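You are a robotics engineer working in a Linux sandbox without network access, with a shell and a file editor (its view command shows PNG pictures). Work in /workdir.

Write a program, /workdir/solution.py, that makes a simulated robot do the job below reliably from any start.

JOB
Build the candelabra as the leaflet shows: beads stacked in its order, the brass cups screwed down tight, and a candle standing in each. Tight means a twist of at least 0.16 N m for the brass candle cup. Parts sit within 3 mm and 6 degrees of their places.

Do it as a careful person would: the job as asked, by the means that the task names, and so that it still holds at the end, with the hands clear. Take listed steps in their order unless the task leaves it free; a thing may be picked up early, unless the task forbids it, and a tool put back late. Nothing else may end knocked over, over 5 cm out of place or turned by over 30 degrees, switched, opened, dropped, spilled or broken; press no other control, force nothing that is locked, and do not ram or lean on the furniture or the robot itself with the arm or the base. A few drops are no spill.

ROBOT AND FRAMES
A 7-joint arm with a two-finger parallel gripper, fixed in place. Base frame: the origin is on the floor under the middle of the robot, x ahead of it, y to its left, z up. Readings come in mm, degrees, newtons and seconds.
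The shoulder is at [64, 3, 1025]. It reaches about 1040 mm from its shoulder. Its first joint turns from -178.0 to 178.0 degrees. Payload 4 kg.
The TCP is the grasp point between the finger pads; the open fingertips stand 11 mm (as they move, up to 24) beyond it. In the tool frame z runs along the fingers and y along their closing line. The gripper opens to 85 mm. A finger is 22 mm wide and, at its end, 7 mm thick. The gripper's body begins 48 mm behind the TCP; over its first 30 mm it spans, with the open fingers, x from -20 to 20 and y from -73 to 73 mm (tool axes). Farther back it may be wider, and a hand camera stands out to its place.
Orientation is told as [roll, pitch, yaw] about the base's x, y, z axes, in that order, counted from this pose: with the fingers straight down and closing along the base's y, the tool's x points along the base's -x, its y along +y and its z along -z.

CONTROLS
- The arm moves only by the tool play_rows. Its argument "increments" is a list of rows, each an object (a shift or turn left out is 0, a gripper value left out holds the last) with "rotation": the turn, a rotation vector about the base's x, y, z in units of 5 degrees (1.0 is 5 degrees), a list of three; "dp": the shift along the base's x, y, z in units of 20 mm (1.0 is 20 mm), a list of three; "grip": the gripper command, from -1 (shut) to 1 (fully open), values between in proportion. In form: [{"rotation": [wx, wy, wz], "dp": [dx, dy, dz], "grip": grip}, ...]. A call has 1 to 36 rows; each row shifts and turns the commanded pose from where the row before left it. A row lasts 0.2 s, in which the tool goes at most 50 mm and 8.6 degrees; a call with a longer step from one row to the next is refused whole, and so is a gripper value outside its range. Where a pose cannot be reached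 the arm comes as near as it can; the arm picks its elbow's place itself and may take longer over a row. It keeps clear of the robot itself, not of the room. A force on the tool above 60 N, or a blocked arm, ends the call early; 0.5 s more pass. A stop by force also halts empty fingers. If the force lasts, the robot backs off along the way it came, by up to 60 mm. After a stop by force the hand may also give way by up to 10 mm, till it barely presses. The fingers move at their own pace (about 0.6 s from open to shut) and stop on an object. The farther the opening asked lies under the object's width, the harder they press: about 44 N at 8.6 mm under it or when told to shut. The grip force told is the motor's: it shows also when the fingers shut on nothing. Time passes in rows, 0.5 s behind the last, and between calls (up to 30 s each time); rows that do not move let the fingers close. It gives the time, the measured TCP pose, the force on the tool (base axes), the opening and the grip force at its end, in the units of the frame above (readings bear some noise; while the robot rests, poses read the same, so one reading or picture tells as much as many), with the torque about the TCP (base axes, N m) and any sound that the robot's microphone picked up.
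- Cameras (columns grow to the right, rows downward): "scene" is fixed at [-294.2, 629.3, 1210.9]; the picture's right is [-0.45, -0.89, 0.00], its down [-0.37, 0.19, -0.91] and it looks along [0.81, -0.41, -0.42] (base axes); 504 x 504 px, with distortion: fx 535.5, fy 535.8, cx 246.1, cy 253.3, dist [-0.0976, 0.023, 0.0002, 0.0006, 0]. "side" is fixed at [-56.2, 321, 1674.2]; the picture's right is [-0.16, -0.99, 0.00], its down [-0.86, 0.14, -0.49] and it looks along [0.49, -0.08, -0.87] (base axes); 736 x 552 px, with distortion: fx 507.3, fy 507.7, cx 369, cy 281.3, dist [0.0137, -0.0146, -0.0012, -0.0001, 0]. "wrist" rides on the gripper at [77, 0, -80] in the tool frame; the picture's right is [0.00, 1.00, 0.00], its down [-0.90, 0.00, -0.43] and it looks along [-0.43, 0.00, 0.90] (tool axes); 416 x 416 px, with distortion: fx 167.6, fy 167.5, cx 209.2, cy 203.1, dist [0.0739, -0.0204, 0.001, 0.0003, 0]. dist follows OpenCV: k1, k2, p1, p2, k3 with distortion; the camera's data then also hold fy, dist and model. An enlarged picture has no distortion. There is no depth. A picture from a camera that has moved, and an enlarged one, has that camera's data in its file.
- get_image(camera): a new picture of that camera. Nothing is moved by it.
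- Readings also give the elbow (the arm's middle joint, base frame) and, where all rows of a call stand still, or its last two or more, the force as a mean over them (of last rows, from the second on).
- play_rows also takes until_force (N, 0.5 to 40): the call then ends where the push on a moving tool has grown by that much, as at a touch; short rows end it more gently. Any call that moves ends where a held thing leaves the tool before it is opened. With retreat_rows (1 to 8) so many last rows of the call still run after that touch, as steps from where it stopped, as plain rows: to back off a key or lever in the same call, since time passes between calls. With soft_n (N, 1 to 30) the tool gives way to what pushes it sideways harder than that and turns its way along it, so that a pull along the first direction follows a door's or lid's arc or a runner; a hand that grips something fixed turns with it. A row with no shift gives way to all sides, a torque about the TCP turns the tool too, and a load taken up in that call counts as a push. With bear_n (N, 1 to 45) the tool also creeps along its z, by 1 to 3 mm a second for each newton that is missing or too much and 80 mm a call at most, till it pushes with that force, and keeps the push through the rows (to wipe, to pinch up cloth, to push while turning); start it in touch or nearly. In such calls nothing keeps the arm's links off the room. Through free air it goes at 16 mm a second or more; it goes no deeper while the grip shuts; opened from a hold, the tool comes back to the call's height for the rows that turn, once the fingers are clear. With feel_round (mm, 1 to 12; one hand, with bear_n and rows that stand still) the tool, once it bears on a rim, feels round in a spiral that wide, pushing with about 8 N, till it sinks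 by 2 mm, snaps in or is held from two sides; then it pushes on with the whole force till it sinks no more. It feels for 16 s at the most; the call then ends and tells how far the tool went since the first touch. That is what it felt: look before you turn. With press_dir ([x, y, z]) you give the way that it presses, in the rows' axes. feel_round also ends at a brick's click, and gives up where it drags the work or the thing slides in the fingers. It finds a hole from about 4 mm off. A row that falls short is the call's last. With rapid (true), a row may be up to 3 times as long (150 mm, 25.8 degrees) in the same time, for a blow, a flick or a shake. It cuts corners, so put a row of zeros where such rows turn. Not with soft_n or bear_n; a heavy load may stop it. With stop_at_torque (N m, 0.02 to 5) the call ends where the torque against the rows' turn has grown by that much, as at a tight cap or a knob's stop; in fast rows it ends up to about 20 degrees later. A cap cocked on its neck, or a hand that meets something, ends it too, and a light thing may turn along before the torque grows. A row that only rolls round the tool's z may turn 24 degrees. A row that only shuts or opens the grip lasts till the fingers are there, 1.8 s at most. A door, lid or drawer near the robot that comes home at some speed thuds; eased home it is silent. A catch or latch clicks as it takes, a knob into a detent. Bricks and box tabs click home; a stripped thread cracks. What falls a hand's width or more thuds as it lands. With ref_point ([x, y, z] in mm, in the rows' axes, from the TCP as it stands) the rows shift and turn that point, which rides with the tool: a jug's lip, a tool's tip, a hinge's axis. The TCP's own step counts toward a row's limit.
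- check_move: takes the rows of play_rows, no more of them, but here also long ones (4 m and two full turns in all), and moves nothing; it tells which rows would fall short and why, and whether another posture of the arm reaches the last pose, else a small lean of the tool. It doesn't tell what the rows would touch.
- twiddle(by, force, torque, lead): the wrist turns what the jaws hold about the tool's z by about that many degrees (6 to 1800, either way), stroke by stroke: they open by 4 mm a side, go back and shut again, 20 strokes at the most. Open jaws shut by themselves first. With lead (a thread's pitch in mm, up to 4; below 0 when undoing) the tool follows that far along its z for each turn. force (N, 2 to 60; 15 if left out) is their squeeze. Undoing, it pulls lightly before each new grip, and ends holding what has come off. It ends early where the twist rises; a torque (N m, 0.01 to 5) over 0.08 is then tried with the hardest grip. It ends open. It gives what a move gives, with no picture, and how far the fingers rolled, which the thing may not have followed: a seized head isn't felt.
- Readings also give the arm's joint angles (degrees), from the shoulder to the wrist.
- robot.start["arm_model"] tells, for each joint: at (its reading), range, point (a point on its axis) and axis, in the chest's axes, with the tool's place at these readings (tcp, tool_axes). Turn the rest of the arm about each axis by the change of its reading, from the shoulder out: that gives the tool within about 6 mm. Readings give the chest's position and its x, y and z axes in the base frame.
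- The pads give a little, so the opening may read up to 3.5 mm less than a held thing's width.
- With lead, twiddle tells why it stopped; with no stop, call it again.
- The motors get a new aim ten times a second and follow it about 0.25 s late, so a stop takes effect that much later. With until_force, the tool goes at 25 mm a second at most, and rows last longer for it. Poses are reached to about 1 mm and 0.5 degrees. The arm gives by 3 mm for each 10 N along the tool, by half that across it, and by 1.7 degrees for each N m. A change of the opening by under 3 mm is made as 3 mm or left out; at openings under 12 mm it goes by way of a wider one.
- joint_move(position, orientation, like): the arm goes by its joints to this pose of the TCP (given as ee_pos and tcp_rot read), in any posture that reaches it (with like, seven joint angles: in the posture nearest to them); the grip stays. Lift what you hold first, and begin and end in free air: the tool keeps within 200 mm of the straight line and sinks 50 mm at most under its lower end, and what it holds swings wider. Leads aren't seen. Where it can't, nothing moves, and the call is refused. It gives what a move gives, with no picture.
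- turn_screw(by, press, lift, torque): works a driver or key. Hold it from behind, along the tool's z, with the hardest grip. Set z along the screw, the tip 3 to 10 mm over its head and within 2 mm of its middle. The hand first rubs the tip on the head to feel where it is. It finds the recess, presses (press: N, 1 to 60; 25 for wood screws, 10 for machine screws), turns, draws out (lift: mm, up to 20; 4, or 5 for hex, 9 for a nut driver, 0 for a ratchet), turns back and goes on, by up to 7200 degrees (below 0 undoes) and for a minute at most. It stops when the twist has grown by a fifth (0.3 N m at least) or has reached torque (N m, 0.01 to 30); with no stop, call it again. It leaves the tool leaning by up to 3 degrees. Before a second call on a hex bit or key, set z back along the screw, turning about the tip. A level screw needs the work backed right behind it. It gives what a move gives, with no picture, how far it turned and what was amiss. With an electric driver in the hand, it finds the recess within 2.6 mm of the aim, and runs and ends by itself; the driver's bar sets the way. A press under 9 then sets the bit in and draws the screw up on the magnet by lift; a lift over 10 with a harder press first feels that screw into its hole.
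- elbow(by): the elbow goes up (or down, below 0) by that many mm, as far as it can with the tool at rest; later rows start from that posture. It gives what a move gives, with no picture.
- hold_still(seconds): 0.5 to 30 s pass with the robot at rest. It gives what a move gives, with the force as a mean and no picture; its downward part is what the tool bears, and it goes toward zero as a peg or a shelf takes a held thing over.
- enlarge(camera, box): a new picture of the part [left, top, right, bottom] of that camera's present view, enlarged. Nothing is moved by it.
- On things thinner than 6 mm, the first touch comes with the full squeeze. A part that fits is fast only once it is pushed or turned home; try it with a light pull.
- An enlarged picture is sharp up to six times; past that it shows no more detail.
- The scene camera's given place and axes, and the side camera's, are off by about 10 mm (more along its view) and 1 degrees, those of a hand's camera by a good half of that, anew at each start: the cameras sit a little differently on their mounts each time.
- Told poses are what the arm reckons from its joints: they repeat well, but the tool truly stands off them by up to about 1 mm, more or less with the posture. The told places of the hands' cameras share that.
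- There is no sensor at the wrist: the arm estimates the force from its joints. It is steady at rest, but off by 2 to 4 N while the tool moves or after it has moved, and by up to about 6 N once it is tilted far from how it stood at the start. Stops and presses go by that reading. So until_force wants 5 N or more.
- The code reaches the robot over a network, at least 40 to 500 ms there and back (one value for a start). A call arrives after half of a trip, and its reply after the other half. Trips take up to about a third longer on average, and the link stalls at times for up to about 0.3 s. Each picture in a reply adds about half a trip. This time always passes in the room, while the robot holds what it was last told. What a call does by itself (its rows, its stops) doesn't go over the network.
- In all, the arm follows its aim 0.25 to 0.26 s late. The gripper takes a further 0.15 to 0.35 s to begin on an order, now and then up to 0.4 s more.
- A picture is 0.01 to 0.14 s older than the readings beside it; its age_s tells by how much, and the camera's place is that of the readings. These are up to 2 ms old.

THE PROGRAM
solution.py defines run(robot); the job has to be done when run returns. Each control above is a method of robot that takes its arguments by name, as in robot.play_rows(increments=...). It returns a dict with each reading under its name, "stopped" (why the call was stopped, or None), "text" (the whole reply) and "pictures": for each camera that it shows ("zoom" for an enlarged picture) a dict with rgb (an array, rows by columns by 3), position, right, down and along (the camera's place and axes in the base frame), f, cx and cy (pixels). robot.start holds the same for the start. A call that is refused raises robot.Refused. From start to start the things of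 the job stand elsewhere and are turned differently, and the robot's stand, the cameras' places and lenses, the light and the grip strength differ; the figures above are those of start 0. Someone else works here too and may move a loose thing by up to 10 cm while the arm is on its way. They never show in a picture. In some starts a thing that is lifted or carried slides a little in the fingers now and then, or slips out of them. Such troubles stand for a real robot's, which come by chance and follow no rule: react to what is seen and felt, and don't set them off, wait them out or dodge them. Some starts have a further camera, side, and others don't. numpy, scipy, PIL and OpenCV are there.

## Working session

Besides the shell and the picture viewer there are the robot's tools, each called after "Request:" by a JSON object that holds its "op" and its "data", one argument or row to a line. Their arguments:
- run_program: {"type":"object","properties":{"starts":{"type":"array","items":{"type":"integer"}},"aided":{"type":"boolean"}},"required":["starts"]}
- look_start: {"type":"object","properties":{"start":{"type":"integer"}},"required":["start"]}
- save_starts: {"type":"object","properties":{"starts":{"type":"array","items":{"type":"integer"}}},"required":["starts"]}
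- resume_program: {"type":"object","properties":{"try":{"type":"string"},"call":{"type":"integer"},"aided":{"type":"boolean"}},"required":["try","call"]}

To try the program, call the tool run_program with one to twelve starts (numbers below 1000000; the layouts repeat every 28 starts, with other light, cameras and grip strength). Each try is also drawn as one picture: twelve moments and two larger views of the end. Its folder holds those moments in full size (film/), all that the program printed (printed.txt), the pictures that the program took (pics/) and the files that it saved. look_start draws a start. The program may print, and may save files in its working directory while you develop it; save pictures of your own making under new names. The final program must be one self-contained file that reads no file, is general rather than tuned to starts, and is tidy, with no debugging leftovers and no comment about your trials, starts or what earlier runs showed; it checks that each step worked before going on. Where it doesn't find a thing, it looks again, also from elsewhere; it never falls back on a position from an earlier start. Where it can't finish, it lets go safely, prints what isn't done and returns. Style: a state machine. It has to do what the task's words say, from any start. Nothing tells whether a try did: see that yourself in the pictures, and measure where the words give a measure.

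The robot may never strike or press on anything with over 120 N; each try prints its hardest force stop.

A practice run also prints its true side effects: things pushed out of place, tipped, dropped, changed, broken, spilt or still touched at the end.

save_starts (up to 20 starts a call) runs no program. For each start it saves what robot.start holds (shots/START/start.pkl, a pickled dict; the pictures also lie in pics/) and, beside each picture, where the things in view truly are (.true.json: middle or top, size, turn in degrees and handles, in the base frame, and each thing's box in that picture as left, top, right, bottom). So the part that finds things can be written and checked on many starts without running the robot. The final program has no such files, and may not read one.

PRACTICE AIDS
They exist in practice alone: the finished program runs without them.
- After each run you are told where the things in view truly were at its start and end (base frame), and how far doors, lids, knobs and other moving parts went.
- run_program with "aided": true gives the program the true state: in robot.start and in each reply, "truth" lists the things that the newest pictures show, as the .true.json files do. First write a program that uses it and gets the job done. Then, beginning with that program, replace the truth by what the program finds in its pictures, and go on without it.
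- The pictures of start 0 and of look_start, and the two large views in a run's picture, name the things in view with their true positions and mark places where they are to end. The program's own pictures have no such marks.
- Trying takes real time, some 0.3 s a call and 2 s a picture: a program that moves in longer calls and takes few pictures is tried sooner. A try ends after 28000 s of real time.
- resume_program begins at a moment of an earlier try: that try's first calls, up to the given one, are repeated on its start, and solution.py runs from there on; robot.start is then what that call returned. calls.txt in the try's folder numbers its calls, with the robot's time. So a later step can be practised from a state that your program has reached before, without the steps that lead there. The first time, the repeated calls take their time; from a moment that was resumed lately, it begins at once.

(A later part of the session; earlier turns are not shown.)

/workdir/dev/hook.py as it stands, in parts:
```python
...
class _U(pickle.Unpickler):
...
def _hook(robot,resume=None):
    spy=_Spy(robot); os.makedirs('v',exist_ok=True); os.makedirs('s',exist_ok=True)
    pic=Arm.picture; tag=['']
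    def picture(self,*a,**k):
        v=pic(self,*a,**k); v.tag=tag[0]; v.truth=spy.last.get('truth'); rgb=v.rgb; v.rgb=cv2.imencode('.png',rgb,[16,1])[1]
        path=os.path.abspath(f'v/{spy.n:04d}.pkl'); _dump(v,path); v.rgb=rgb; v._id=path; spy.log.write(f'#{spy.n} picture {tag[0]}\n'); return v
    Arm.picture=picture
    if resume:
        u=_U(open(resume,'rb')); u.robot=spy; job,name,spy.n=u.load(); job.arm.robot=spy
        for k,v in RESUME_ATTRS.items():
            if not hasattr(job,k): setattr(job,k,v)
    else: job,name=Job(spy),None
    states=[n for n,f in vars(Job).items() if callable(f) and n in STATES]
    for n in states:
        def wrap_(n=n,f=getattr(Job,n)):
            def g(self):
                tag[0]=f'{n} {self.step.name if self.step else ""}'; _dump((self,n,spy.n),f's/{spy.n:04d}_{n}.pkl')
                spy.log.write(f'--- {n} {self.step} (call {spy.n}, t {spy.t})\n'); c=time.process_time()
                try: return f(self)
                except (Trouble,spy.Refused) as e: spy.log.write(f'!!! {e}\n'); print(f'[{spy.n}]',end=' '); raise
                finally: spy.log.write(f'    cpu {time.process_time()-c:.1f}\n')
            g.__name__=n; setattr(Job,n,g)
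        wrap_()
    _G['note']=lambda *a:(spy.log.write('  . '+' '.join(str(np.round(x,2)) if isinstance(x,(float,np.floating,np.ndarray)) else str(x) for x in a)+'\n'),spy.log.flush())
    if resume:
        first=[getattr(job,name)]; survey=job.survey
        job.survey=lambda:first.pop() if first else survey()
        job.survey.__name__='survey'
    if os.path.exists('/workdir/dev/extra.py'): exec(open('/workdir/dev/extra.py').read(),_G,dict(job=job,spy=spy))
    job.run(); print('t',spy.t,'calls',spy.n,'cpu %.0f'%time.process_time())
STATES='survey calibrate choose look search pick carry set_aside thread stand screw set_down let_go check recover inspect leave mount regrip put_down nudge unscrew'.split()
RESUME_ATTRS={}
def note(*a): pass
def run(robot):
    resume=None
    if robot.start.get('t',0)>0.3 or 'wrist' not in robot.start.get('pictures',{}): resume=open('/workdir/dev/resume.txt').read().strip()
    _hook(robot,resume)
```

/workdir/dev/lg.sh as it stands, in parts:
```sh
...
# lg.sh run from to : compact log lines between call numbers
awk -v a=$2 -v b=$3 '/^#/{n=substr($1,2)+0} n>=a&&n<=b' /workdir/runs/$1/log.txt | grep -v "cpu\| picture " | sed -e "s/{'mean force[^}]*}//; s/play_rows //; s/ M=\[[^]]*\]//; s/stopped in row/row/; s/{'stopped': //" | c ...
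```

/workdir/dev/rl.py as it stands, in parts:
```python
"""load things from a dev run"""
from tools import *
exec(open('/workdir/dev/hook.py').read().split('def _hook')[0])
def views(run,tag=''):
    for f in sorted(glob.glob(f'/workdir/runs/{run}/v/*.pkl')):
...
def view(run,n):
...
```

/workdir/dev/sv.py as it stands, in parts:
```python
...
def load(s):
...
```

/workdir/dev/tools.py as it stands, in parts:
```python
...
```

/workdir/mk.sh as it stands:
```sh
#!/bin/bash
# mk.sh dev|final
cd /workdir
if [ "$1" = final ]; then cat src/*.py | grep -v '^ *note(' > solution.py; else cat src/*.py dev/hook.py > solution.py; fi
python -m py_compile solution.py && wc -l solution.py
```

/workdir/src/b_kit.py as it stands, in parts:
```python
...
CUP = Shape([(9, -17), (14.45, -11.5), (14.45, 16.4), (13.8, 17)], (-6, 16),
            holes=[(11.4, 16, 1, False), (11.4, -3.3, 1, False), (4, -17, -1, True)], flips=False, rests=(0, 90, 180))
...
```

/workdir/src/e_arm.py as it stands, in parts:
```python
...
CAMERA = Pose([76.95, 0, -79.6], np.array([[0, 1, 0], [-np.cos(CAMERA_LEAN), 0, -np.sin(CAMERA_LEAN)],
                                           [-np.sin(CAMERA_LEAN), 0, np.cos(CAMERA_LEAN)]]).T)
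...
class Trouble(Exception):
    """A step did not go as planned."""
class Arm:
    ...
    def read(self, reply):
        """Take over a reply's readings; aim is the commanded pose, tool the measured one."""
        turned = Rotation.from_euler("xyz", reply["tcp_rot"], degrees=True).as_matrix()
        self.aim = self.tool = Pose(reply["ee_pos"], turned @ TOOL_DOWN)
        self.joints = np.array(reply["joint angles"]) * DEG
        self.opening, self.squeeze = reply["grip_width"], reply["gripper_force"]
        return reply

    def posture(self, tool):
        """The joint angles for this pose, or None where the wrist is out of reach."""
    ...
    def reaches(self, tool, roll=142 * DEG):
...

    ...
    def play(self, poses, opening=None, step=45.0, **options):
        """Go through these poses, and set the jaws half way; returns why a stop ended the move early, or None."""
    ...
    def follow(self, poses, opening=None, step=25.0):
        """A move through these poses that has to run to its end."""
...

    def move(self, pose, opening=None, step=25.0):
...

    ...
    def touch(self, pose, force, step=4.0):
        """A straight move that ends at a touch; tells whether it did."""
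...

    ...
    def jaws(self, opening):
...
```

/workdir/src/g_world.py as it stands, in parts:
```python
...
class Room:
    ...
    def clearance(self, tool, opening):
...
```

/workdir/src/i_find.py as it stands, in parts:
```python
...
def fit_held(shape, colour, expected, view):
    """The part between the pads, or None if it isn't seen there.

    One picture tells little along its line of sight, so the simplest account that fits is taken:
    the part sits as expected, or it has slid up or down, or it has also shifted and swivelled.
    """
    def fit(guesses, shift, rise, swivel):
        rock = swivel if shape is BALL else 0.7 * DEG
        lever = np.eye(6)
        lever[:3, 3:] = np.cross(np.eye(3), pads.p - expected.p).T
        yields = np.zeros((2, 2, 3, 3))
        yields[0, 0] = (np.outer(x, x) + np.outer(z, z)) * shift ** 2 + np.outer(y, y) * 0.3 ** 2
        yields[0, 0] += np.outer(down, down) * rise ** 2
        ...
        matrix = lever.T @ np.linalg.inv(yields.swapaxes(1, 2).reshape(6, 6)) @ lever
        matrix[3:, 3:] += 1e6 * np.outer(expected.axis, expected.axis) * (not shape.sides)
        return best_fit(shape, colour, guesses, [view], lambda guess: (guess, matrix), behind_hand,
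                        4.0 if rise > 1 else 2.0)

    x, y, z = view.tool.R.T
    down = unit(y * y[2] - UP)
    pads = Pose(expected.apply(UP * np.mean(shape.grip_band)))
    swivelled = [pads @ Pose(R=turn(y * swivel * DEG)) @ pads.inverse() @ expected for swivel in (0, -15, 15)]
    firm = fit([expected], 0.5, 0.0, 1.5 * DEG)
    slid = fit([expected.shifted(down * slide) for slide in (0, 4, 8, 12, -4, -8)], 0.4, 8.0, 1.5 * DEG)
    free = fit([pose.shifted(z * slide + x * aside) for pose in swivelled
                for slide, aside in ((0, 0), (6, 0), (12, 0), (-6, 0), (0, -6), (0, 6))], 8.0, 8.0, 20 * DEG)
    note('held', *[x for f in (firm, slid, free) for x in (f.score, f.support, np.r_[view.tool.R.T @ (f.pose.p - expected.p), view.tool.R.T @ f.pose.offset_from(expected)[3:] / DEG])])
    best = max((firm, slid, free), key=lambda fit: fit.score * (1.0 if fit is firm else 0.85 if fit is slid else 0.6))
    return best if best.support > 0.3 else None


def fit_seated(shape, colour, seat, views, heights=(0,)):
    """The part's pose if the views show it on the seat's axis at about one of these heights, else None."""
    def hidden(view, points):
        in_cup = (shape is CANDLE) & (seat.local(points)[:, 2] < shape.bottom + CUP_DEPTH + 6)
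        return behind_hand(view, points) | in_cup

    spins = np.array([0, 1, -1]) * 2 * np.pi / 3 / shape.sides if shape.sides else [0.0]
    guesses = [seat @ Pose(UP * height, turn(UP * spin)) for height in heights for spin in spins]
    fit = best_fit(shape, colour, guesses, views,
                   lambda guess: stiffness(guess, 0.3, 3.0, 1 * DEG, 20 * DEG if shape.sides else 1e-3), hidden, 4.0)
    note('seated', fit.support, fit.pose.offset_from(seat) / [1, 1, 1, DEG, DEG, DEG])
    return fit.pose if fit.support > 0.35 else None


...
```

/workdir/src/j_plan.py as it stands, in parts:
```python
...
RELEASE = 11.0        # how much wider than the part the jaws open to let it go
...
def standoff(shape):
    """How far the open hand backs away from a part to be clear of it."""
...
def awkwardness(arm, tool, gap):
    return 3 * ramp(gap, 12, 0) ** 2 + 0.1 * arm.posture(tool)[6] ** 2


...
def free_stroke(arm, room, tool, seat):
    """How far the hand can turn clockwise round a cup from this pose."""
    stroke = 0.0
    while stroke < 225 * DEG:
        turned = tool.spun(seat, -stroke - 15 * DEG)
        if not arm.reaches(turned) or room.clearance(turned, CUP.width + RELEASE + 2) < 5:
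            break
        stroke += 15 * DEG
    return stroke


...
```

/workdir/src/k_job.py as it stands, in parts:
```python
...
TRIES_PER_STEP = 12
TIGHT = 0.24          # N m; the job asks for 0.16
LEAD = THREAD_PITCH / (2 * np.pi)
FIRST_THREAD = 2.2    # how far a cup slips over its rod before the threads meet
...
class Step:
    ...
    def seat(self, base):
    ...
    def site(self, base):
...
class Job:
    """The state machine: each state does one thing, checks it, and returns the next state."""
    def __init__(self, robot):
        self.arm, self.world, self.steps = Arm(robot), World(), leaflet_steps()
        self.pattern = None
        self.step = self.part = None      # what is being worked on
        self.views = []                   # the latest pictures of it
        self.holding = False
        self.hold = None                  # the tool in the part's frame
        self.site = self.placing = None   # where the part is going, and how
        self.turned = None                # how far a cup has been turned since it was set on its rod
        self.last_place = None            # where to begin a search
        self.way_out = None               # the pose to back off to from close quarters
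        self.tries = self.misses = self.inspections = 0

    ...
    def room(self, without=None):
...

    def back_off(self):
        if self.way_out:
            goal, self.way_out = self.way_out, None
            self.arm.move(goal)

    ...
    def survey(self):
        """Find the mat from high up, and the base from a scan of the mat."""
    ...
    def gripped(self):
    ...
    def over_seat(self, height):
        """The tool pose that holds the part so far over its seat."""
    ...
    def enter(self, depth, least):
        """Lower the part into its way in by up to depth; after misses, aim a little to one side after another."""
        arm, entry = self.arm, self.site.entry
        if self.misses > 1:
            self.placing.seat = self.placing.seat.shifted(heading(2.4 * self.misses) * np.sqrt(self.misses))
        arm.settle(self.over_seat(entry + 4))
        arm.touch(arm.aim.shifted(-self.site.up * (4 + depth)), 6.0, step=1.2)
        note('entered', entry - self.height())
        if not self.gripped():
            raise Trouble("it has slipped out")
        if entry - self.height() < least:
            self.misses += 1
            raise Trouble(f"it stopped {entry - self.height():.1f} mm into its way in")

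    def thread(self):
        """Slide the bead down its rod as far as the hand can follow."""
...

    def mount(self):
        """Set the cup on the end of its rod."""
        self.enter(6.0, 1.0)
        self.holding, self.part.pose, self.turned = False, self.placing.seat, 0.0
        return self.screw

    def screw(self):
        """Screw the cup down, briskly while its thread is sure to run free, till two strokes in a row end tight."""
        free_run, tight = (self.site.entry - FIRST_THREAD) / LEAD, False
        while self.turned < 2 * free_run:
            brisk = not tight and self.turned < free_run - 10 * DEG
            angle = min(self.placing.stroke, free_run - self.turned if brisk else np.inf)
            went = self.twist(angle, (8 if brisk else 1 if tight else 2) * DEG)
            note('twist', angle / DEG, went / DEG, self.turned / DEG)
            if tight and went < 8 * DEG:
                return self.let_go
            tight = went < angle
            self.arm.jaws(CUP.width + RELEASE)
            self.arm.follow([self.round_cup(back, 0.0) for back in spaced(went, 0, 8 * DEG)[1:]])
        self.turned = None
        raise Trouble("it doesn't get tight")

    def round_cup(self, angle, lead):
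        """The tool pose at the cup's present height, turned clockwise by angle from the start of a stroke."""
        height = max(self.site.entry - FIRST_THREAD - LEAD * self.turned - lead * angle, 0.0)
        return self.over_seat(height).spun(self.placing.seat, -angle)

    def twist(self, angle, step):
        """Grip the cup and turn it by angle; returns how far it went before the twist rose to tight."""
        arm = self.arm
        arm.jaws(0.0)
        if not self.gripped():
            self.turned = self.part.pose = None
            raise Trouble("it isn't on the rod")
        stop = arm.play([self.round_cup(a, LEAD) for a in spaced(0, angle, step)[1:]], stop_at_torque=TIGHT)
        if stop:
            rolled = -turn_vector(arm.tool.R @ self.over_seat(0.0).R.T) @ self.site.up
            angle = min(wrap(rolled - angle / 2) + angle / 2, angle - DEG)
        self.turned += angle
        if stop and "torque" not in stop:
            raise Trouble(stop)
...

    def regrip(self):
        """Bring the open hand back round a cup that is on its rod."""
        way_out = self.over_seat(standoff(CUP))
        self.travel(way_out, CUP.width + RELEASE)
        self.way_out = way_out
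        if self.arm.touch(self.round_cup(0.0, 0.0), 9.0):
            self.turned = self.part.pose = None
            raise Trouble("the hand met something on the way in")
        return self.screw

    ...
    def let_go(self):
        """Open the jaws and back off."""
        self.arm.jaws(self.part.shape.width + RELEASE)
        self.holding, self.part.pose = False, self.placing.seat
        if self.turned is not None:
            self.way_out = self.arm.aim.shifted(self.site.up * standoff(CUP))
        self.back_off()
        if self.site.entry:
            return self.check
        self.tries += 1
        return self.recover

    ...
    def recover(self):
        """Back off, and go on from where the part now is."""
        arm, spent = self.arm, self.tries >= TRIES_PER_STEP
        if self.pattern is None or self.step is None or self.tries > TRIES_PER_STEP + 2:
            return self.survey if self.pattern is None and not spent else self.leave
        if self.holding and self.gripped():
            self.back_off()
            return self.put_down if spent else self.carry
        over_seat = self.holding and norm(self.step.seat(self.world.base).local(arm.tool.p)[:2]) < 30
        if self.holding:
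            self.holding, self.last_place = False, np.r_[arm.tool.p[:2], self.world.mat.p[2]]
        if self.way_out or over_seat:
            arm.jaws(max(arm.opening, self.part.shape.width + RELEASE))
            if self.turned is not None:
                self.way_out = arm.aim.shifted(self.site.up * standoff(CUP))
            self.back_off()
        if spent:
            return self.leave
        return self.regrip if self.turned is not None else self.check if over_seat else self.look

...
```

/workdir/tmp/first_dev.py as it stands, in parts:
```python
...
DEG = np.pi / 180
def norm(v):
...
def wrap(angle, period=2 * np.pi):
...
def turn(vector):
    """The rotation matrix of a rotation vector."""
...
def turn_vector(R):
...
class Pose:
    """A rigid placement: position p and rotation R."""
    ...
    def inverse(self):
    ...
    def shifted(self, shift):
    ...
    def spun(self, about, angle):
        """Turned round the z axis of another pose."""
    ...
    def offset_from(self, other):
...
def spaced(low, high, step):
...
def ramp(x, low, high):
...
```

```bash
cd /workdir/dev; python t23.py cup | sed 's/np.float64//g' | cut -c1-150
```

```text
0 324 cup firm [44. 45. 44.] sup [0.7 0.7 0.7] fit [0.18 0.04 0.18] sw [(0.2), (0.1), (0.3)] true None
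0 383 cup firm [59. 58. 58.] sup [0.8  0.79 0.79] fit [ 0.08 -0.19 -0.25] sw [(0.2), (0.1), (0.1)] true None
0 399 cup slid [34. 42. 42.] sup [0.64 0.65 0.65] fit [0.06 0.01 1.69] sw [(-0.6), (-0.8), (-1.0)] true None
0 459 cup firm [40. 41. 41.] sup [0.68 0.68 0.68] fit [ 0.17 -0.07  0.2 ] sw [(-0.7), (-0.7), (-1.0)] true None
1 305 cup firm [45. 44. 46.] sup [0.62 0.63 0.62] fit [ 0.35 -0.34  0.32] sw [(-0.8), (-0.8), (-1.1)] true None
1 360 cup slid [36. 44. 43.] sup [0.59 0.57 0.56] fit [ 0.04 -0.22  2.02] sw [(-0.6), (-0.8), (-1.2)] true None
1 450 cup firm [21. 21. 21.] sup [0.76 0.79 0.8 ] fit [-0.03 -0.01 -0.07] sw [(-0.3), (-0.3), (0.5)] true None
1 467 cup free [1. 6. 9.] sup [0.35 0.4  0.43] fit [ 0.02  0.04 -1.14] sw [(0.5), (-0.3), (-2.7)] true None
1 485 cup firm [32. 36. 39.] sup [0.55 0.53 0.51] fit [ 0.14 -0.08  0.43] sw [(-0.0), (-0.1), (-0.4)] true None
3 321 cup firm [40. 44. 42.] sup [0.67 0.66 0.66] fit [ 0.15 -0.38  0.46] sw [(-0.5), (-0.6), (-1.4)] true None
3 397 cup firm [37. 36. 39.] sup [0.62 0.62 0.61] fit [-0.02  0.31 -0.07] sw [(0.5), (0.4), (0.6)] true None
3 451 cup firm [40. 42. 44.] sup [0.75 0.76 0.76] fit [0.14 0.05 0.27] sw [(-0.2), (-0.2), (-0.3)] true None
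5 314 cup firm [38. 38. 24.] sup [0.66 0.67 0.58] fit [ 0.35 -0.21  0.18] sw [(-0.4), (-0.6), (-5.0)] true None
5 401 cup firm [40. 40. 42.] sup [0.63 0.63 0.64] fit [ 0.27 -0.48  0.36] sw [(-0.7), (-0.9), (-1.4)] true None
5 481 cup firm [40. 39. 41.] sup [0.56 0.55 0.56] fit [ 0.08 -0.39  0.19] sw [(-0.5), (-0.7), (-1.1)] true None
6 322 cup firm [41. 42. 43.] sup [0.71 0.7  0.7 ] fit [ 0.34 -0.12  0.32] sw [(-0.9), (-0.9), (-1.2)] true None
6 379 cup firm [40. 39. 41.] sup [0.62 0.61 0.62] fit [ 0.19 -0.28  0.2 ] sw [(0.2), (0.2), (0.3)] true None
6 454 cup firm [34. 32. 39.] sup [0.79 0.8  0.85] fit [-0.33  0.25  0.03] sw [(0.8), (0.8), (6.7)] true None
6 471 cup firm [26. 28. 30.] sup [0.56 0.57 0.76] fit [ 0.17  0.09 -0.12] sw [(0.1), (0.2), (18.9)] true None
6 490 cup firm [40. 39. 40.] sup [0.65 0.65 0.65] fit [ 0.24 -0.09  0.21] sw [(-0.2), (-0.2), (-0.3)] true None
10 336 cup slid [24. 34. 39.] sup [0.53 0.6  0.61] fit [0.06 0.29 1.22] sw [(-0.3), (-0.4), (-0.5)] true None
10 391 cup slid [27. 34. 28.] sup [0.64 0.78 0.63] fit [ 0.18 -0.01  1.4 ] sw [(-0.4), (0.1), (5.6)] true None
10 408 cup free [ 1.  5. 20.] sup [0.09 0.38 0.63] fit [-3.19  1.06 -8.37] sw [(0.5), (0.4), (9.2)] true None
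10 429 cup slid [28. 43. 42.] sup [0.51 0.59 0.58] fit [ 0.03 -0.03  2.18] sw [(-0.2), (-0.3), (-0.5)] true None
10 484 cup slid [26. 31. 32.] sup [0.46 0.48 0.47] fit [0.21 0.11 1.43] sw [(-0.5), (-0.6), (-0.9)] true None
14 299 cup firm [36. 38. 37.] sup [0.51 0.5  0.5 ] fit [ 0.4  -0.21  0.36] sw [(-0.8), (-0.7), (-1.1)] true None
14 387 cup firm [26. 25. 30.] sup [0.72 0.71 0.73] fit [-0.22  0.17  0.23] sw [(1.3), (1.1), (-1.9)] true None
14 405 cup firm [42. 45. 46.] sup [0.68 0.68 0.69] fit [0.39 0.01 0.42] sw [(-0.4), (-0.5), (-0.6)] true None
14 465 cup firm [37. 39. 39.] sup [0.57 0.57 0.56] fit [0.28 0.05 0.21] sw [(-0.7), (-0.7), (-1.2)] true None
18 326 cup firm [48. 51. 51.] sup [0.71 0.71 0.71] fit [ 0.42 -0.11  0.39] sw [(-0.4), (-0.4), (-0.6)] true None
18 384 cup free [-20. -18.  25.] sup [0.11 0.17 0.73] fit [-2.45  4.2   1.29] sw [(0.2), (0.0), (21.5)] true None
18 509 cup free [-1.  5. 19.] sup [0.37 0.4  0.64] fit [-1.54 -0.97  1.45] sw [(-1.3), (-0.4), (1.9)] true None
18 528 cup firm [31. 33. 43.] sup [0.72 0.72 0.96] fit [-0.13 -0.03  0.08] sw [(0.1), (0.1), (4.7)] true None
18 544 cup firm [35. 39. 39.] sup [0.55 0.56 0.56] fit [ 0.32 -0.36  0.66] sw [(-0.4), (-0.5), (-0.6)] true None
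19 394 cup firm [50. 45. 54.] sup [0.83 0.82 0.82] fit [ 0.2   0.96 -0.02] sw [(-1.7), (-1.9), (-2.0)] true None
19 435 cup firm [18. 20. 28.] sup [0.44 0.46 0.63] fit [0.1  0.43 0.01] sw [(-0.3), (-0.9), (16.4)] true None
19 454 cup firm [31. 32. 40.] sup [0.61 0.61 0.86] fit [ 0.24 -0.12 -0.03] sw [(0.2), (0.2), (-4.6)] true None
24 304 cup firm [29. 30. 30.] sup [0.52 0.53 0.52] fit [ 0.33 -0.04  0.23] sw [(-0.7), (-0.8), (-1.2)] true None
24 374 cup firm [39. 38. 42.] sup [0.66 0.66 0.69] fit [ 0.25 -0.14  0.12] sw [(-0.0), (-0.0), (-0.0)] true None
24 433 cup firm [30. 29. 33.] sup [0.52 0.53 0.55] fit [ 0.44 -0.2   0.37] sw [(0.1), (0.2), (0.3)] true None
```

```bash
cd /workdir; python - <<'EOF'
p='src/k_job.py'; s=open(p).read()
a=s.index('    def mount(self):'); b=s.index('    def regrip(self):')
s=s[:a]+'''    def mount(self):
        """Set the cup on the end of its rod, turn it, and pull lightly to see that its thread has caught."""
        arm, up = self.arm, self.site.up
        self.enter(6.0, -0.5)
        self.placing.seat = self.placing.seat.shifted(up * (self.height() - self.site.entry + FIRST_THREAD - 0.5))
        self.turned, self.rolled = 0.0, 0.0
        while self.rolled < min(self.placing.stroke, 120 * DEG) - 10 * DEG and self.turned < np.pi:
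            self.twist(min(self.placing.stroke, 120 * DEG) - self.rolled, 4 * DEG)
        caught = arm.touch(arm.aim.shifted(up * 4.5), 6.0, step=0.6)
        note('caught', caught, self.height())
        if not (caught and self.gripped()):
            self.turned, self.misses, self.way_out = None, self.misses + 1, arm.aim.shifted(up * standoff(CUP))
            raise Trouble("its thread doesn't catch")
        self.holding, self.part.pose = False, self.placing.seat
        arm.move(self.round_cup(self.rolled))
        self.turn_back()
        return self.screw

    def screw(self):
        """Screw the cup down, briskly while its thread is sure to run free, till it is measured to be tight."""
        free_run = (self.site.entry - FIRST_THREAD) / LEAD
        while self.turned < 2 * free_run:
            self.arm.jaws(0.0)
            if not self.gripped():
                self.turned = self.part.pose = None
                raise Trouble("it isn't on the rod")
            brisk = self.turned < free_run
            angle = min(max(free_run - self.turned, 45 * DEG), self.placing.stroke - TRIAL)
            stopped = self.twist(angle, (8 if brisk else 3) * DEG)
            note('twist', angle / DEG, self.rolled / DEG, self.turned / DEG)
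            if (stopped or not brisk) and self.try_twist() >= TIGHT:
                return self.let_go
            self.turn_back()
        self.turned = None
        raise Trouble("it doesn't get tight")

    def round_cup(self, angle, lead=0.0):
        """The tool pose at the cup's height, turned clockwise by angle from the start of a stroke."""
        height = max(self.site.entry - FIRST_THREAD - LEAD * self.turned - lead * (angle - self.rolled), 0.0)
        return self.over_seat(height).spun(self.placing.seat, -angle)

    def twist(self, angle, step, **stop_at):
        """Turn the gripped cup on by angle; tells whether a rising twist ended that early."""
        arm, start = self.arm, self.rolled
        stop = arm.play([self.round_cup(a, LEAD) for a in spaced(start, start + angle, step)[1:]],
                        stop_at_torque=STIFF)
        if stop:
            rolled = -turn_vector(arm.tool.R @ self.round_cup(start).R.T) @ self.site.up
            angle = max(wrap(rolled - angle / 2) + angle / 2, DEG)
        self.turned, self.rolled = self.turned + angle, start + angle
        if stop and "torque" not in stop:
            raise Trouble(stop)
        return stop is not None

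    def try_twist(self):
        """The twist that the cup stands: the mean over a few nudges, against what is read with open jaws."""
        arm, readings = self.arm, []
        for angle in np.linspace(self.rolled, self.rolled + TRIAL, 6)[1:]:
            arm.move(self.round_cup(angle))
            readings.append(arm.moment)
        self.turned, self.rolled = self.turned + TRIAL, self.rolled + TRIAL
        arm.jaws(CUP.width + RELEASE)
        note('trial', (np.array(readings) - arm.moment) @ self.site.up)
        return (np.mean(readings, 0) - arm.moment) @ self.site.up

    def turn_back(self):
        """Open the jaws and go back to the start of a stroke."""
        if self.arm.opening < CUP.width + RELEASE / 2:
            self.arm.jaws(CUP.width + RELEASE)
        self.arm.follow([self.round_cup(back) for back in spaced(self.rolled, 0, 8 * DEG)[1:]])
        self.rolled = 0.0

'''+s[b:]
s=s.replace("step, **stop_at):","step):")
s=s.replace('''        self.way_out = way_out
        if self.arm.touch(self.round_cup(0.0, 0.0), 9.0):''','''        self.way_out, self.rolled = way_out, 0.0
        if self.arm.touch(self.round_cup(0.0), 9.0):''')
s=s.replace('''TIGHT = 0.24          # N m; the job asks for 0.16
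''','''TIGHT = 0.20          # N m, as measured; the job asks for 0.16
STIFF = 0.30          # N m; a stroke ends where the twist has grown by this much
TRIAL = 15 * DEG      # the turn over which the twist is measured
''')
s=s.replace('''        self.last_place = None            # where to begin a search
''','''        self.rolled = 0.0                 # how far the hand has turned in the present stroke
        self.last_place = None            # where to begin a search
''')
open(p,'w').write(s)
p='src/e_arm.py'; s=open(p).read()
s=s.replace('''        self.opening, self.squeeze = reply["grip_width"], reply["gripper_force"]
''','''        self.opening, self.squeeze = reply["grip_width"], reply["gripper_force"]
        self.moment = np.array(reply["moment"])
''')
open(p,'w').write(s)
EOF
sed -i "s/^RESUME_ATTRS={}/RESUME_ATTRS={'rolled':0.0}/" dev/hook.py; ./mk.sh dev; ls runs/021_start19/s | awk -F_ '$1>=380 && $1<=400'; grep -h "^--- mount" runs/021_start19/log.txt
```

```text
2090 solution.py
0380_check.pkl
0381_choose.pkl
0381_look.pkl
0385_pick.pkl
0392_carry.pkl
0398_mount.pkl
--- mount cup on the short rod (call 398, t 742.5)
--- mount cup on the short rod (call 405, t 749.5)
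--- mount cup on the short rod (call 412, t 756.5)
--- mount cup on the short rod (call 455, t 829.6)
```

```bash
cd /workdir; echo /workdir/runs/021_start19/s/0381_choose.pkl > dev/resume.txt
```

```text
(no output)
```

Request:
{"op": "resume_program", "data": {
  "try": "021_start19",
  "call": 381,
  "aided": true
}}

```text
start 19: the program crashed; ended at 709 s after 0 calls; force stops 0; side effects: none; picture: runs/025_start19/film.png
truly, at the start (base frame, mm): candelabra base middle [539.0, 589.0, 825.0], turned 129.0 degrees; teal cone bead middle [757.0, 303.0, 761.0], turned 20.0 degrees; yellow ball bead middle [786.0, 194.0, 763.0], turned 22.0 degrees; red disc bead middle [196.0, 449.0, 757.0], turned -7.0 degrees; purple hexagon bead middle [694.0, 194.0, 759.0], turned 6.0 degrees; pink ball bead middle [344.0, 505.0, 763.0], turned 8.0 degrees; green cube bead middle [660.0, 286.0, 762.0], turned -57.0 degrees; orange disc bead middle [247.0, 643.0, 757.0], turned -62.0 degrees; blue ball bead middle [308.0, 407.0, 763.0], turned 5.0 degrees; red cone bead middle [707.0, 78.0, 761.0], turned 96.0 degrees; yellow cube bead middle [113.0, 480.0, 755.0], turned 140.0 degrees; blue disc bead middle [457.0, 438.0, 757.0], turned -138.0 degrees; white hexagon bead middle [269.0, 346.0, 756.0], turned -59.0 degrees; candle middle [472.0, 276.0, 805.0], turned -45.0 degrees; candle middle [511.0, 237.0, 805.0], turned -45.0 degrees; candle middle [550.0, 198.0, 805.0], turned -45.0 degrees
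truly, at the end (base frame, mm): candelabra base middle [539.0, 590.0, 825.0], turned 129.0 degrees; teal cone bead middle [598.0, 507.0, 793.0], turned 46.0 degrees; yellow ball bead middle [601.0, 511.0, 818.0], turned 45.0 degrees; red disc bead middle [604.0, 514.0, 840.0], turned 43.0 degrees; purple hexagon bead middle [534.0, 585.0, 789.0], turned -52.0 degrees; pink ball bead middle [537.0, 589.0, 813.0], turned -53.0 degrees; green cube bead middle [541.0, 592.0, 839.0], turned 38.0 degrees; orange disc bead middle [544.0, 594.0, 860.0], turned -103.0 degrees; blue ball bead middle [547.0, 597.0, 881.0], turned 68.0 degrees; red cone bead middle [473.0, 663.0, 789.0], turned 169.0 degrees; yellow cube bead middle [476.0, 666.0, 814.0], turned 39.0 degrees; blue disc bead middle [479.0, 669.0, 835.0], turned -146.0 degrees; white hexagon bead middle [481.0, 672.0, 852.0], turned 128.0 degrees; candle middle [472.0, 276.0, 805.0], turned -45.0 degrees; candle middle [511.0, 237.0, 805.0], turned -45.0 degrees; candle middle [550.0, 198.0, 805.0], turned -45.0 degrees
Traceback (most recent call last):
  File "solution.py", line 2090, in run
    _hook(robot,resume)
    ~~~~~^^^^^^^^^^^^^^
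  File "solution.py", line 2083, in _hook
    job.run(); print('t',spy.t,'calls',spy.n,'cpu %.0f'%time.process_time())
    ~~~~~~~^^
  File "solution.py", line 1557, in run
    state = state()
  File "solution.py", line 2070, in g
    tag[0]=f'{n} {self.step.name if self.step else ""}'; _dump((self,n,spy.n),f's/{spy.n:04d}_{n}.pkl')
                                                         ~~~~~^^^^^^^^^^^^^^^^^^^^^^^^^^^^^^^^^^^^^^^^^
  File "solution.py", line 2038, in _dump
    with open(path,'wb') as f: _P(f).dump(o)
                               ~~~~~~~~~~^^^
AttributeError: Can't get local object '_hook.<locals>.<lambda>'
```

```bash
cd /workdir; python - <<'EOF'
p='dev/hook.py'; s=open(p).read()
s=s.replace('''        first=[getattr(job,name)]; survey=job.survey
        job.survey=lambda:first.pop() if first else survey()
        job.survey.__name__='survey'
''','''        first=[getattr(job,name)]; survey=Job.survey
        def g(self): return first.pop() if first else survey(self)
        g.__name__='survey'; Job.survey=g
''')
s=s.replace("resume=open('/workdir/dev/resume.txt').read().strip()","resume=min(open('/workdir/dev/resume.txt').read().split(),key=lambda f:_gap(f,robot.start))")
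s=s.replace("def run(robot):\n    resume=None",'''def _gap(f,start):
    u=_U(open(f,'rb')); job=u.load()[0]
    if 'ee_pos' in start: return norm(job.arm.tool.p-start['ee_pos'])
    return norm((job.arm.tool@CAMERA).p-list(start['pictures'].values())[0]['position'])
def run(robot):
    resume=None''')
open(p,'w').write(s)
EOF
./mk.sh dev
```

```text
2094 solution.py
```

Request:
{"op": "resume_program", "data": {
  "try": "021_start19",
  "call": 381,
  "aided": true
}}

```text
start 19: the program crashed; ended at 799 s after 42 calls; force stops 0; side effects: none; picture: runs/026_start19/film.png
truly, at the start (base frame, mm): candelabra base middle [539.0, 589.0, 825.0], turned 129.0 degrees; teal cone bead middle [757.0, 303.0, 761.0], turned 20.0 degrees; yellow ball bead middle [786.0, 194.0, 763.0], turned 22.0 degrees; red disc bead middle [196.0, 449.0, 757.0], turned -7.0 degrees; purple hexagon bead middle [694.0, 194.0, 759.0], turned 6.0 degrees; pink ball bead middle [344.0, 505.0, 763.0], turned 8.0 degrees; green cube bead middle [660.0, 286.0, 762.0], turned -57.0 degrees; orange disc bead middle [247.0, 643.0, 757.0], turned -62.0 degrees; blue ball bead middle [308.0, 407.0, 763.0], turned 5.0 degrees; red cone bead middle [707.0, 78.0, 761.0], turned 96.0 degrees; yellow cube bead middle [113.0, 480.0, 755.0], turned 140.0 degrees; blue disc bead middle [457.0, 438.0, 757.0], turned -138.0 degrees; white hexagon bead middle [269.0, 346.0, 756.0], turned -59.0 degrees; candle middle [472.0, 276.0, 805.0], turned -45.0 degrees; candle middle [511.0, 237.0, 805.0], turned -45.0 degrees; candle middle [550.0, 198.0, 805.0], turned -45.0 degrees
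truly, at the end (base frame, mm): candelabra base middle [541.0, 592.0, 824.0], turned 130.0 degrees; teal cone bead middle [601.0, 511.0, 792.0], turned 47.0 degrees; yellow ball bead middle [605.0, 515.0, 817.0], turned 46.0 degrees; red disc bead middle [607.0, 518.0, 839.0], turned 44.0 degrees; purple hexagon bead middle [536.0, 588.0, 789.0], turned -50.0 degrees; pink ball bead middle [539.0, 591.0, 812.0], turned -52.0 degrees; green cube bead middle [543.0, 594.0, 839.0], turned 40.0 degrees; orange disc bead middle [546.0, 597.0, 859.0], turned -102.0 degrees; blue ball bead middle [549.0, 600.0, 881.0], turned 69.0 degrees; red cone bead middle [472.0, 664.0, 789.0], turned 170.0 degrees; yellow cube bead middle [476.0, 667.0, 814.0], turned 41.0 degrees; blue disc bead middle [479.0, 670.0, 835.0], turned -144.0 degrees; white hexagon bead middle [481.0, 672.0, 852.0], turned 130.0 degrees; candle middle [472.0, 276.0, 805.0], turned -45.0 degrees; candle middle [511.0, 237.0, 805.0], turned -45.0 degrees; candle middle [550.0, 198.0, 805.0], turned -45.0 degrees
[400] mount, cup on the short rod: its thread doesn't catch
[401] recover, cup on the short rod: stopped in row 2: the arm was blocked; the commanded pose is now the measured one
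[412] mount, cup on the short rod: its thread doesn't catch
[413] recover, cup on the short rod: stopped in row 2: the held thing left the tool; the commanded pose is now the measured one
Traceback (most recent call last):
  File "solution.py", line 2094, in run
    _hook(robot,resume)
    ~~~~~^^^^^^^^^^^^^^
  File "solution.py", line 2083, in _hook
    job.run(); print('t',spy.t,'calls',spy.n,'cpu %.0f'%time.process_time())
    ~~~~~~~^^
  File "solution.py", line 1557, in run
    state = state()
  File "solution.py", line 2072, in g
    try: return f(self)
                ~^^^^^^
  File "solution.py", line 1908, in regrip
    if self.arm.touch(self.round_cup(0.0), 9.0):
                      ~~~~~~~~~~~~~~^^^^^
  File "solution.py", line 1869, in round_cup
    height = max(self.site.entry - FIRST_THREAD - LEAD * self.turned - lead * (angle - self.rolled), 0.0)
                                                  ~~~~~^~~~~~~~~~~~~
TypeError: unsupported operand type(s) for *: 'float' and 'NoneType'
```

```bash
cd /workdir; grep -v "cpu\| picture " runs/026_start19/log.txt | sed -e "s/{'mean force[^}]*}//; s/play_rows //" | cut -c1-260
```

```text
--- choose blue ball on the tall rod (call 381, t 0)
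--- look cup on the short rod (call 381, t 0)
#382 7 t=711.7 p=[445.0, 358.4, 889.5] r=[0.1, 0.1, -137.1] F=[0.1, -0.8, -1.9] M=[0.14, 0.03, -0.01] w=85.1 g=0.1 q=[54, 38, 18, 84, -13, 60, 10]  
#384 5 t=713.7 p=[370.2, 360.3, 859.1] r=[28.7, 26.0, -130.3] F=[0.6, -0.9, -2.6] M=[0.2, -0.15, 0.08] w=85.1 g=0.1 q=[107, 43, 53, 119, 8, 17, -32]  
  . stock candle 1.0 56.16 [472.86 276.82 801.7 ] [ 0.01 -0.02  1.  ]
  . stock cup 0.69 38.15 [450.17 363.29 765.81] [-0.04  0.01  1.  ]
--- pick cup on the short rod (call 385, t 713.7)
  . grasp 6.14 40.0 [ 0.   -8.23 14.8 ] 7.0
#386 elbow 0 t=723.6 p=[370.5, 360.8, 859.4] r=[29.0, 26.1, -130.2] F=[-0.4, 0.4, -1.2] M=[-0.03, -0.08, -0.02] w=85.1 g=0.1 q=[81, 34, 12, 118, 63, 34, -83] {'out of reach, approached as fa': 'row 1'} {'by': 250}
#387 13 t=727.6 p=[415.4, 385.3, 816.1] r=[-0.8, 41.9, 146.4] F=[-0.7, -0.7, -2.6] M=[-0.08, -0.31, 0.13] w=45.1 g=0.1 q=[82, 52, 21, 90, 31, 53, -123]  
  . confirm 0.38 [450.21 363.2  765.68] [ 0.03 -0.09 -0.13  0.09 -0.16  0.  ]
#389 1 t=728.6 p=[415.5, 384.5, 816.2] r=[-0.8, 41.9, 146.4] F=[-1.0, -0.3, -2.7] M=[-0.12, -0.39, 0.11] w=45.1 g=0.0 q=[82, 52, 21, 90, 31, 52, -123]  
#390 13 t=731.8 p=[442.8, 367.6, 780.2] r=[-0.7, 41.9, 146.4] F=[0.4, -1.1, -1.0] M=[-0.02, 0.04, 0.16] w=45.1 g=0.0 q=[80, 56, 23, 91, 32, 46, -124]  {'until_force': 9.0}
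#391 1 t=733.5 p=[443.0, 367.4, 780.4] r=[-1.5, 42.2, 145.8] F=[-0.5, -1.4, 0.6] M=[-0.08, -0.12, 0.15] w=28.8 g=20.0 q=[80, 56, 23, 92, 33, 46, -125]  
#392 3 t=734.8 p=[442.7, 367.5, 815.2] r=[-1.5, 42.1, 145.8] F=[0.3, -0.4, -4.4] M=[-0.12, -0.18, -0.12] w=28.8 g=20.0 q=[80, 52, 23, 92, 32, 49, -122]  
--- carry cup on the short rod (call 392, t 734.8)
#393 30 t=741.7 p=[613.6, 516.0, 909.1] r=[-8.8, 32.0, -96.0] F=[-0.6, -0.6, -0.5] M=[0.06, 0.08, -0.09] w=28.8 g=19.3 q=[21, 66, -40, 37, 7, 67, 50]  
  . held 13.47 0.59 [ 1.03 -0.17  0.8   0.02 -2.36  0.02] 21.19 0.55 [-1.91 -0.25  4.76 -0.18 -1.71 -0.14] 46.23 0.8 [-0.17 -0.37  3.08 -0.22 -2.32 -0.17]
  . base [-1.09  0.67  0.34  0.05  0.03  0.28]
--- mount cup on the short rod (call 395, t 741.7)
#396 2 t=743.6 p=[608.7, 513.2, 890.5] r=[-9.4, 34.2, -96.3] F=[-0.1, 1.7, -1.0] M=[-0.3, 0.11, 0.01] w=28.8 g=19.6 q=[18, 66, -42, 44, 6, 61, 52]  
#397 1 t=744.5 p=[611.4, 511.5, 890.6] r=[-9.9, 34.2, -96.7] F=[-0.9, 1.0, -1.6] M=[-0.14, 0.09, 0.04] w=28.8 g=19.6 q=[18, 67, -42, 42, 6, 62, 52]  
#398 9 t=747.1 p=[610.4, 511.3, 884.6] r=[-9.9, 34.2, -96.7] F=[-1.0, 0.0, 1.7] M=[-0.15, -0.07, 0.14] w=28.8 g=20.1 q=[18, 67, -42, 44, 6, 61, 52] {'stopped': 'stopped in row 9: the force on the tool changed by as much as was aske'} {'until_force': 6.0}
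  . entered 1.86
#399 27 t=753.1 p=[602.2, 520.9, 884.1] r=[11.0, 36.2, 170.8] F=[2.7, -4.7, -2.5] M=[0.02, -0.38, 0.29] w=28.8 g=19.8 q=[64, 73, 32, 23, 7, 81, -68]  {'stop_at_torque': 0.3}
#400 8 t=755.3 p=[602.4, 521.2, 884.0] r=[11.1, 36.1, 170.9] F=[1.6, -5.3, -6.0] M=[0.01, -0.47, 0.29] w=28.8 g=19.8 q=[64, 73, 32, 22, 7, 82, -68]  {'until_force': 6.0}
  . caught False 4.93
!!! its thread doesn't catch
--- recover cup on the short rod (call 400, t 755.3)
#401 2 t=757.5 p=[607.7, 525.3, 883.4] r=[12.9, 35.1, 172.2] F=[2.9, -1.8, -8.0] M=[0.49, -0.33, 0.22] w=28.8 g=19.8 q=[59, 80, 32, 2, 5, 94, -65] {'stopped': 'stopped in row 2: the arm was blocked; the commanded pose is now the m', 'stops so far': 1} 
!!! stopped in row 2: the arm was blocked; the commanded pose is now the measured one
--- recover cup on the short rod (call 401, t 757.5)
--- carry cup on the short rod (call 401, t 757.5)
#402 26 t=763.8 p=[613.2, 511.0, 904.9] r=[-8.8, 34.0, -96.8] F=[3.1, -1.7, -9.3] M=[-0.24, 0.22, 0.08] w=28.3 g=20.4 q=[24, 62, -19, 43, -17, 63, 61] {'stops so far': 1} 
  . held -10.14 0.26 [ 0.7  -0.05  0.49 -0.01 -0.54 -0.  ] 37.12 0.88 [-9.65  0.03 16.01  0.02 -2.68  0.04] 52.88 0.96 [-8.57  0.06 16.16  0.07 -0.11 -0.07]
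  . base [ 0.37  1.54  1.19 -0.08 -0.1   1.02]
#405 1 t=765.5 p=[612.4, 513.2, 910.4] r=[-9.9, 33.6, -95.3] F=[0.0, 1.7, -10.7] M=[-0.24, 0.06, 0.08] w=28.3 g=19.8 q=[24, 63, -20, 38, -16, 68, 61] {'stops so far': 1} 
  . held 9.39 0.51 [-0.46  0.22 -0.37  0.24  1.18  0.21] 9.43 0.49 [ 0.27  0.19 -1.    0.24  1.37  0.21] 18.69 0.71 [-2.    0.43 -0.1   0.33 -1.18  0.07]
  . base [-0.43  1.36  2.09 -0.21 -0.19  0.68]
--- mount cup on the short rod (call 407, t 765.5)
#408 2 t=767.6 p=[611.6, 508.6, 906.7] r=[-8.5, 35.1, -95.2] F=[1.9, -0.8, -9.2] M=[-0.29, 0.12, 0.02] w=28.3 g=19.8 q=[23, 61, -20, 44, -17, 63, 63] {'stops so far': 1} 
#409 9 t=770.0 p=[613.1, 508.3, 904.6] r=[-8.3, 35.6, -95.3] F=[3.4, -0.6, -1.6] M=[-0.34, 0.22, 0.05] w=28.3 g=20.0 q=[23, 61, -19, 45, -19, 62, 64] {'stops so far': 1} {'until_force': 6.0}
  . entered 1.13
#410 27 t=776.4 p=[599.0, 522.7, 904.5] r=[10.0, 35.7, -176.0] F=[2.3, -5.3, -4.6] M=[0.12, -0.32, 0.4] w=28.3 g=19.7 q=[73, 65, 50, 46, -12, 62, -49] {'stopped': 'stopped in row 25: the torque grew by the amount asked; the commanded ', 'stops so far': 1} {'st
#411 4 t=777.8 p=[599.5, 526.2, 904.0] r=[11.5, 37.6, 172.8] F=[2.9, -4.5, -6.0] M=[-0.04, -0.42, 0.34] w=28.3 g=20.0 q=[68, 73, 52, 25, -12, 81, -62] {'stops so far': 1} {'stop_at_torque': 0.3}
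#412 8 t=780.0 p=[599.8, 526.6, 904.0] r=[11.6, 37.4, 172.9] F=[2.1, -4.2, -10.7] M=[0.01, -0.45, 0.34] w=28.3 g=19.9 q=[68, 73, 52, 23, -12, 82, -62] {'stops so far': 1} {'until_force': 6.0}
  . caught False 5.42
!!! its thread doesn't catch
--- recover cup on the short rod (call 412, t 780.0)
#413 2 t=781.9 p=[604.0, 534.0, 972.1] r=[10.2, 39.0, 172.5] F=[-0.3, -1.1, 0.2] M=[0.25, -0.05, 0.2] w=0.0 g=16.0 q=[61, 74, 55, 3, -15, 96, -62] {'stopped': 'stopped in row 2: the held thing left the tool; the commanded pose is ', 'stops so far': 1} 
!!! stopped in row 2: the held thing left the tool; the commanded pose is now the measured one
--- recover cup on the short rod (call 413, t 781.9)
#414 1 t=783.3 p=[604.5, 533.4, 967.3] r=[10.5, 39.0, 172.5] F=[-1.1, 0.1, -1.1] M=[0.03, -0.3, 0.07] w=40.0 g=0.1 q=[61, 74, 55, 3, -15, 96, -62]  
--- check cup on the short rod (call 414, t 783.3)
  . seated 0.09 [ 0.11  0.09 -1.85 -0.21  0.29 -0.  ]
#416 7 t=786.8 p=[545.2, 467.3, 955.8] r=[-28.5, 25.7, 172.0] F=[0.3, 1.3, -2.2] M=[-0.07, -0.05, -0.17] w=85.1 g=0.1 q=[57, 33, 20, 93, -32, 20, -18] {'stops so far': 1} 
  . seated 0.08 [ 0.54  0.11  4.58 -0.4   1.56 -0.  ]
#418 5 t=788.8 p=[503.0, 521.5, 926.5] r=[0.0, 54.7, 178.3] F=[-0.5, -1.3, -2.2] M=[0.11, -0.33, 0.19] w=85.1 g=0.0 q=[102, 66, 70, 82, -16, 34, -60] {'stops so far': 1} 
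  . seated 0.13 [ 0.68  0.53  4.7  -1.23  1.83 -0.01]
#420 elbow 0 t=792.5 p=[503.1, 521.1, 926.0] r=[0.2, 54.9, 178.4] F=[1.1, -1.6, -1.1] M=[0.07, -0.02, 0.23] w=85.1 g=0.0 q=[82, 50, 22, 80, 53, 45, -109] {'out of reach, approached as fa': 'row 1', 'stops so far': 1} {'by': 250}
#421 8 t=794.9 p=[597.2, 477.2, 982.1] r=[-20.0, 0.0, 178.6] F=[0.7, 1.8, -2.3] M=[-0.12, 0.1, 0.11] w=85.1 g=0.0 q=[28, 55, -23, 37, 4, 77, -42] {'stops so far': 1} 
  . seated 0.15 [ 1.77  0.66  2.46 -1.4   4.57 -0.01]
  . seated 0.39 [ 2.76  1.33  1.99 -0.1   3.63 -0.01]
--- regrip cup on the short rod (call 422, t 794.9)
#423 14 t=798.9 p=[618.4, 515.1, 946.5] r=[-9.0, 35.2, -95.3] F=[-1.5, 1.8, -0.3] M=[-0.22, -0.1, -0.07] w=39.5 g=0.2 q=[19, 66, -45, 35, 8, 70, 51] {'stops so far': 1} 
```

```bash
cd /workdir; python - <<'EOF'
p='src/k_job.py'; s=open(p).read()
a=s.index('    def mount(self):'); b=s.index('    def round_cup(self')
s=s[:a]+'''    def mount(self):
        """Set the cup on the end of its rod, turn it, and pull lightly to see that its thread has caught."""
        arm, up, first = self.arm, self.site.up, min(self.placing.stroke, 120 * DEG)
        self.enter(6.0, -0.5)
        self.placing.seat = self.placing.seat.shifted(up * (self.height() - self.site.entry + FIRST_THREAD - 0.5))
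        self.turned = 0.0
        for _ in range(3):
            if not self.twist(first - self.rolled, 4 * DEG):
                break
        arm.touch(arm.aim.shifted(up * 4.0), 6.0, step=0.6)
        note('caught', self.height() - self.site.entry + FIRST_THREAD)
        if self.height() > self.site.entry or not self.gripped():
            self.misses += 1
            self.turn_back()
            self.turned = None
            raise Trouble("its thread doesn't catch")
        arm.move(self.round_cup(self.rolled))
        arm.jaws(CUP.width + RELEASE)
        self.holding, self.part.pose = False, self.placing.seat
        return self.screw

    def screw(self):
        """Screw the cup down, briskly while its thread is sure to run free, till it is measured to be tight."""
        free_run = (self.site.entry - FIRST_THREAD) / LEAD
        while self.turned < 2 * free_run:
            self.turn_back()
            self.arm.jaws(0.0)
            if not self.gripped():
                self.turned = self.part.pose = None
                raise Trouble("it isn't on the rod")
            brisk = self.turned < free_run - DEG
            angle = min(max(free_run - self.turned, 45 * DEG), self.placing.stroke - TRIAL)
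            stopped = self.twist(angle, (8 if brisk else 3) * DEG)
            note('twist', angle / DEG, self.rolled / DEG, self.turned / DEG)
            if brisk and not stopped:
                self.arm.jaws(CUP.width + RELEASE)
            elif self.try_twist() >= TIGHT:
                self.back_off()
                return self.check
        self.turned = None
        raise Trouble("it doesn't get tight")

'''+s[b:]
a=s.index('    def turn_back(self):'); b=s.index('    def regrip(self')
s=s[:a]+'''    def turn_back(self):
        """Go back to the start of the stroke."""
        rolled, self.rolled = self.rolled, 0.0
        if rolled:
            self.arm.follow([self.round_cup(back) for back in spaced(rolled, 0, 8 * DEG)[1:]])

'''+s[b:]
s=s.replace('''        height = max(self.site.entry - FIRST_THREAD - LEAD * self.turned - lead * (angle - self.rolled), 0.0)
''','''        sunk = LEAD * (self.turned or 0.0) + lead * (angle - self.rolled)
        height = max(self.site.entry - FIRST_THREAD - sunk, 0.0)
''')
s=s.replace('''    def back_off(self):
        if self.way_out:''','''    def back_off(self):
        self.turn_back()
        if self.way_out:''')
s=s.replace('''        self.way_out, self.rolled = way_out, 0.0
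''','''        self.way_out, self.turned = way_out, self.turned or 0.0
''')
s=s.replace('''        if self.turned is not None:
            self.way_out = self.arm.aim.shifted(self.site.up * standoff(CUP))
        self.back_off()
        if self.site.entry:''','''        self.back_off()
        if self.site.entry:''')
s=s.replace('''            if self.turned is not None:
                self.way_out = arm.aim.shifted(self.site.up * standoff(CUP))
''','')
s=s.replace('''        if self.holding and self.gripped():
            self.back_off()
''','''        if self.holding and self.gripped():
            self.back_off()
            self.turned = None
''')
s=s.replace('''            self.misses += 1
            self.turn_back()
            self.turned = None
            raise Trouble("its thread''','''            self.misses += 1
            raise Trouble("its thread''')
open(p,'w').write(s)

p='src/i_find.py'; s=open(p).read()
a=s.index('    swivelled = [pads @'); b=s.index('def fit_seated')
s=s[:a]+'''    shifts = [down * slide for slide in (0, 4, 8, 12, -4, -8)] + [z * 6, z * 12, x * 5, -x * 5]
    swivelled = [pads @ Pose(R=turn(y * swivel * DEG)) @ pads.inverse() @ expected for swivel in (0, -15, 15)]
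    accounts = [(1.0, fit([expected], 0.5, 0.0, 1.5 * DEG)),
                (0.85, fit([expected.shifted(shift) for shift in shifts[:6]], 0.4, 8.0, 1.5 * DEG)),
                (0.72, fit([expected.shifted(shift) for shift in shifts], 3.0, 8.0, 1.5 * DEG)),
                (0.55, fit([pose.shifted(shift) for pose in swivelled for shift in shifts], 8.0, 8.0, 20 * DEG))]
    note('held', *[x for _, f in accounts for x in (round(f.score), f.support, np.r_[view.tool.R.T @ (f.pose.p - expected.p), y @ f.pose.offset_from(expected)[3:] / DEG].round(1))])
    best = max(accounts, key=lambda account: account[0] * account[1].score)[1]
    return best if best.support > 0.3 else None


'''+s[b:]
s=s.replace("the part sits as expected, or it has slid up or down, or it has also shifted and swivelled.","the part sits as expected, it has slid up or down, it has shifted any way, or it has swivelled too.")
open(p,'w').write(s)

p='src/j_plan.py'; s=open(p).read()
s=s.replace('''    return 3 * ramp(gap, 12, 0) ** 2 + 0.1 * arm.posture(tool)[6] ** 2''','''    """The cost of a small gap, a stretched arm and a rolled wrist."""
    joints = arm.posture(tool)
    return 3 * ramp(gap, 12, 0) ** 2 + 2 * ramp(joints[3], 45 * DEG, 15 * DEG) ** 2 + 0.1 * joints[6] ** 2''')
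s=s.replace('''        if not arm.reaches(turned) or room.clearance(turned, CUP.width + RELEASE + 2) < 5:''','''        if (not (arm.reaches(turned) and arm.reaches(turned.shifted(seat.axis * 30)))
                or room.clearance(turned, CUP.width + RELEASE + 2) < 5):''')
open(p,'w').write(s)
EOF
./mk.sh dev
```

```text
2100 solution.py
```

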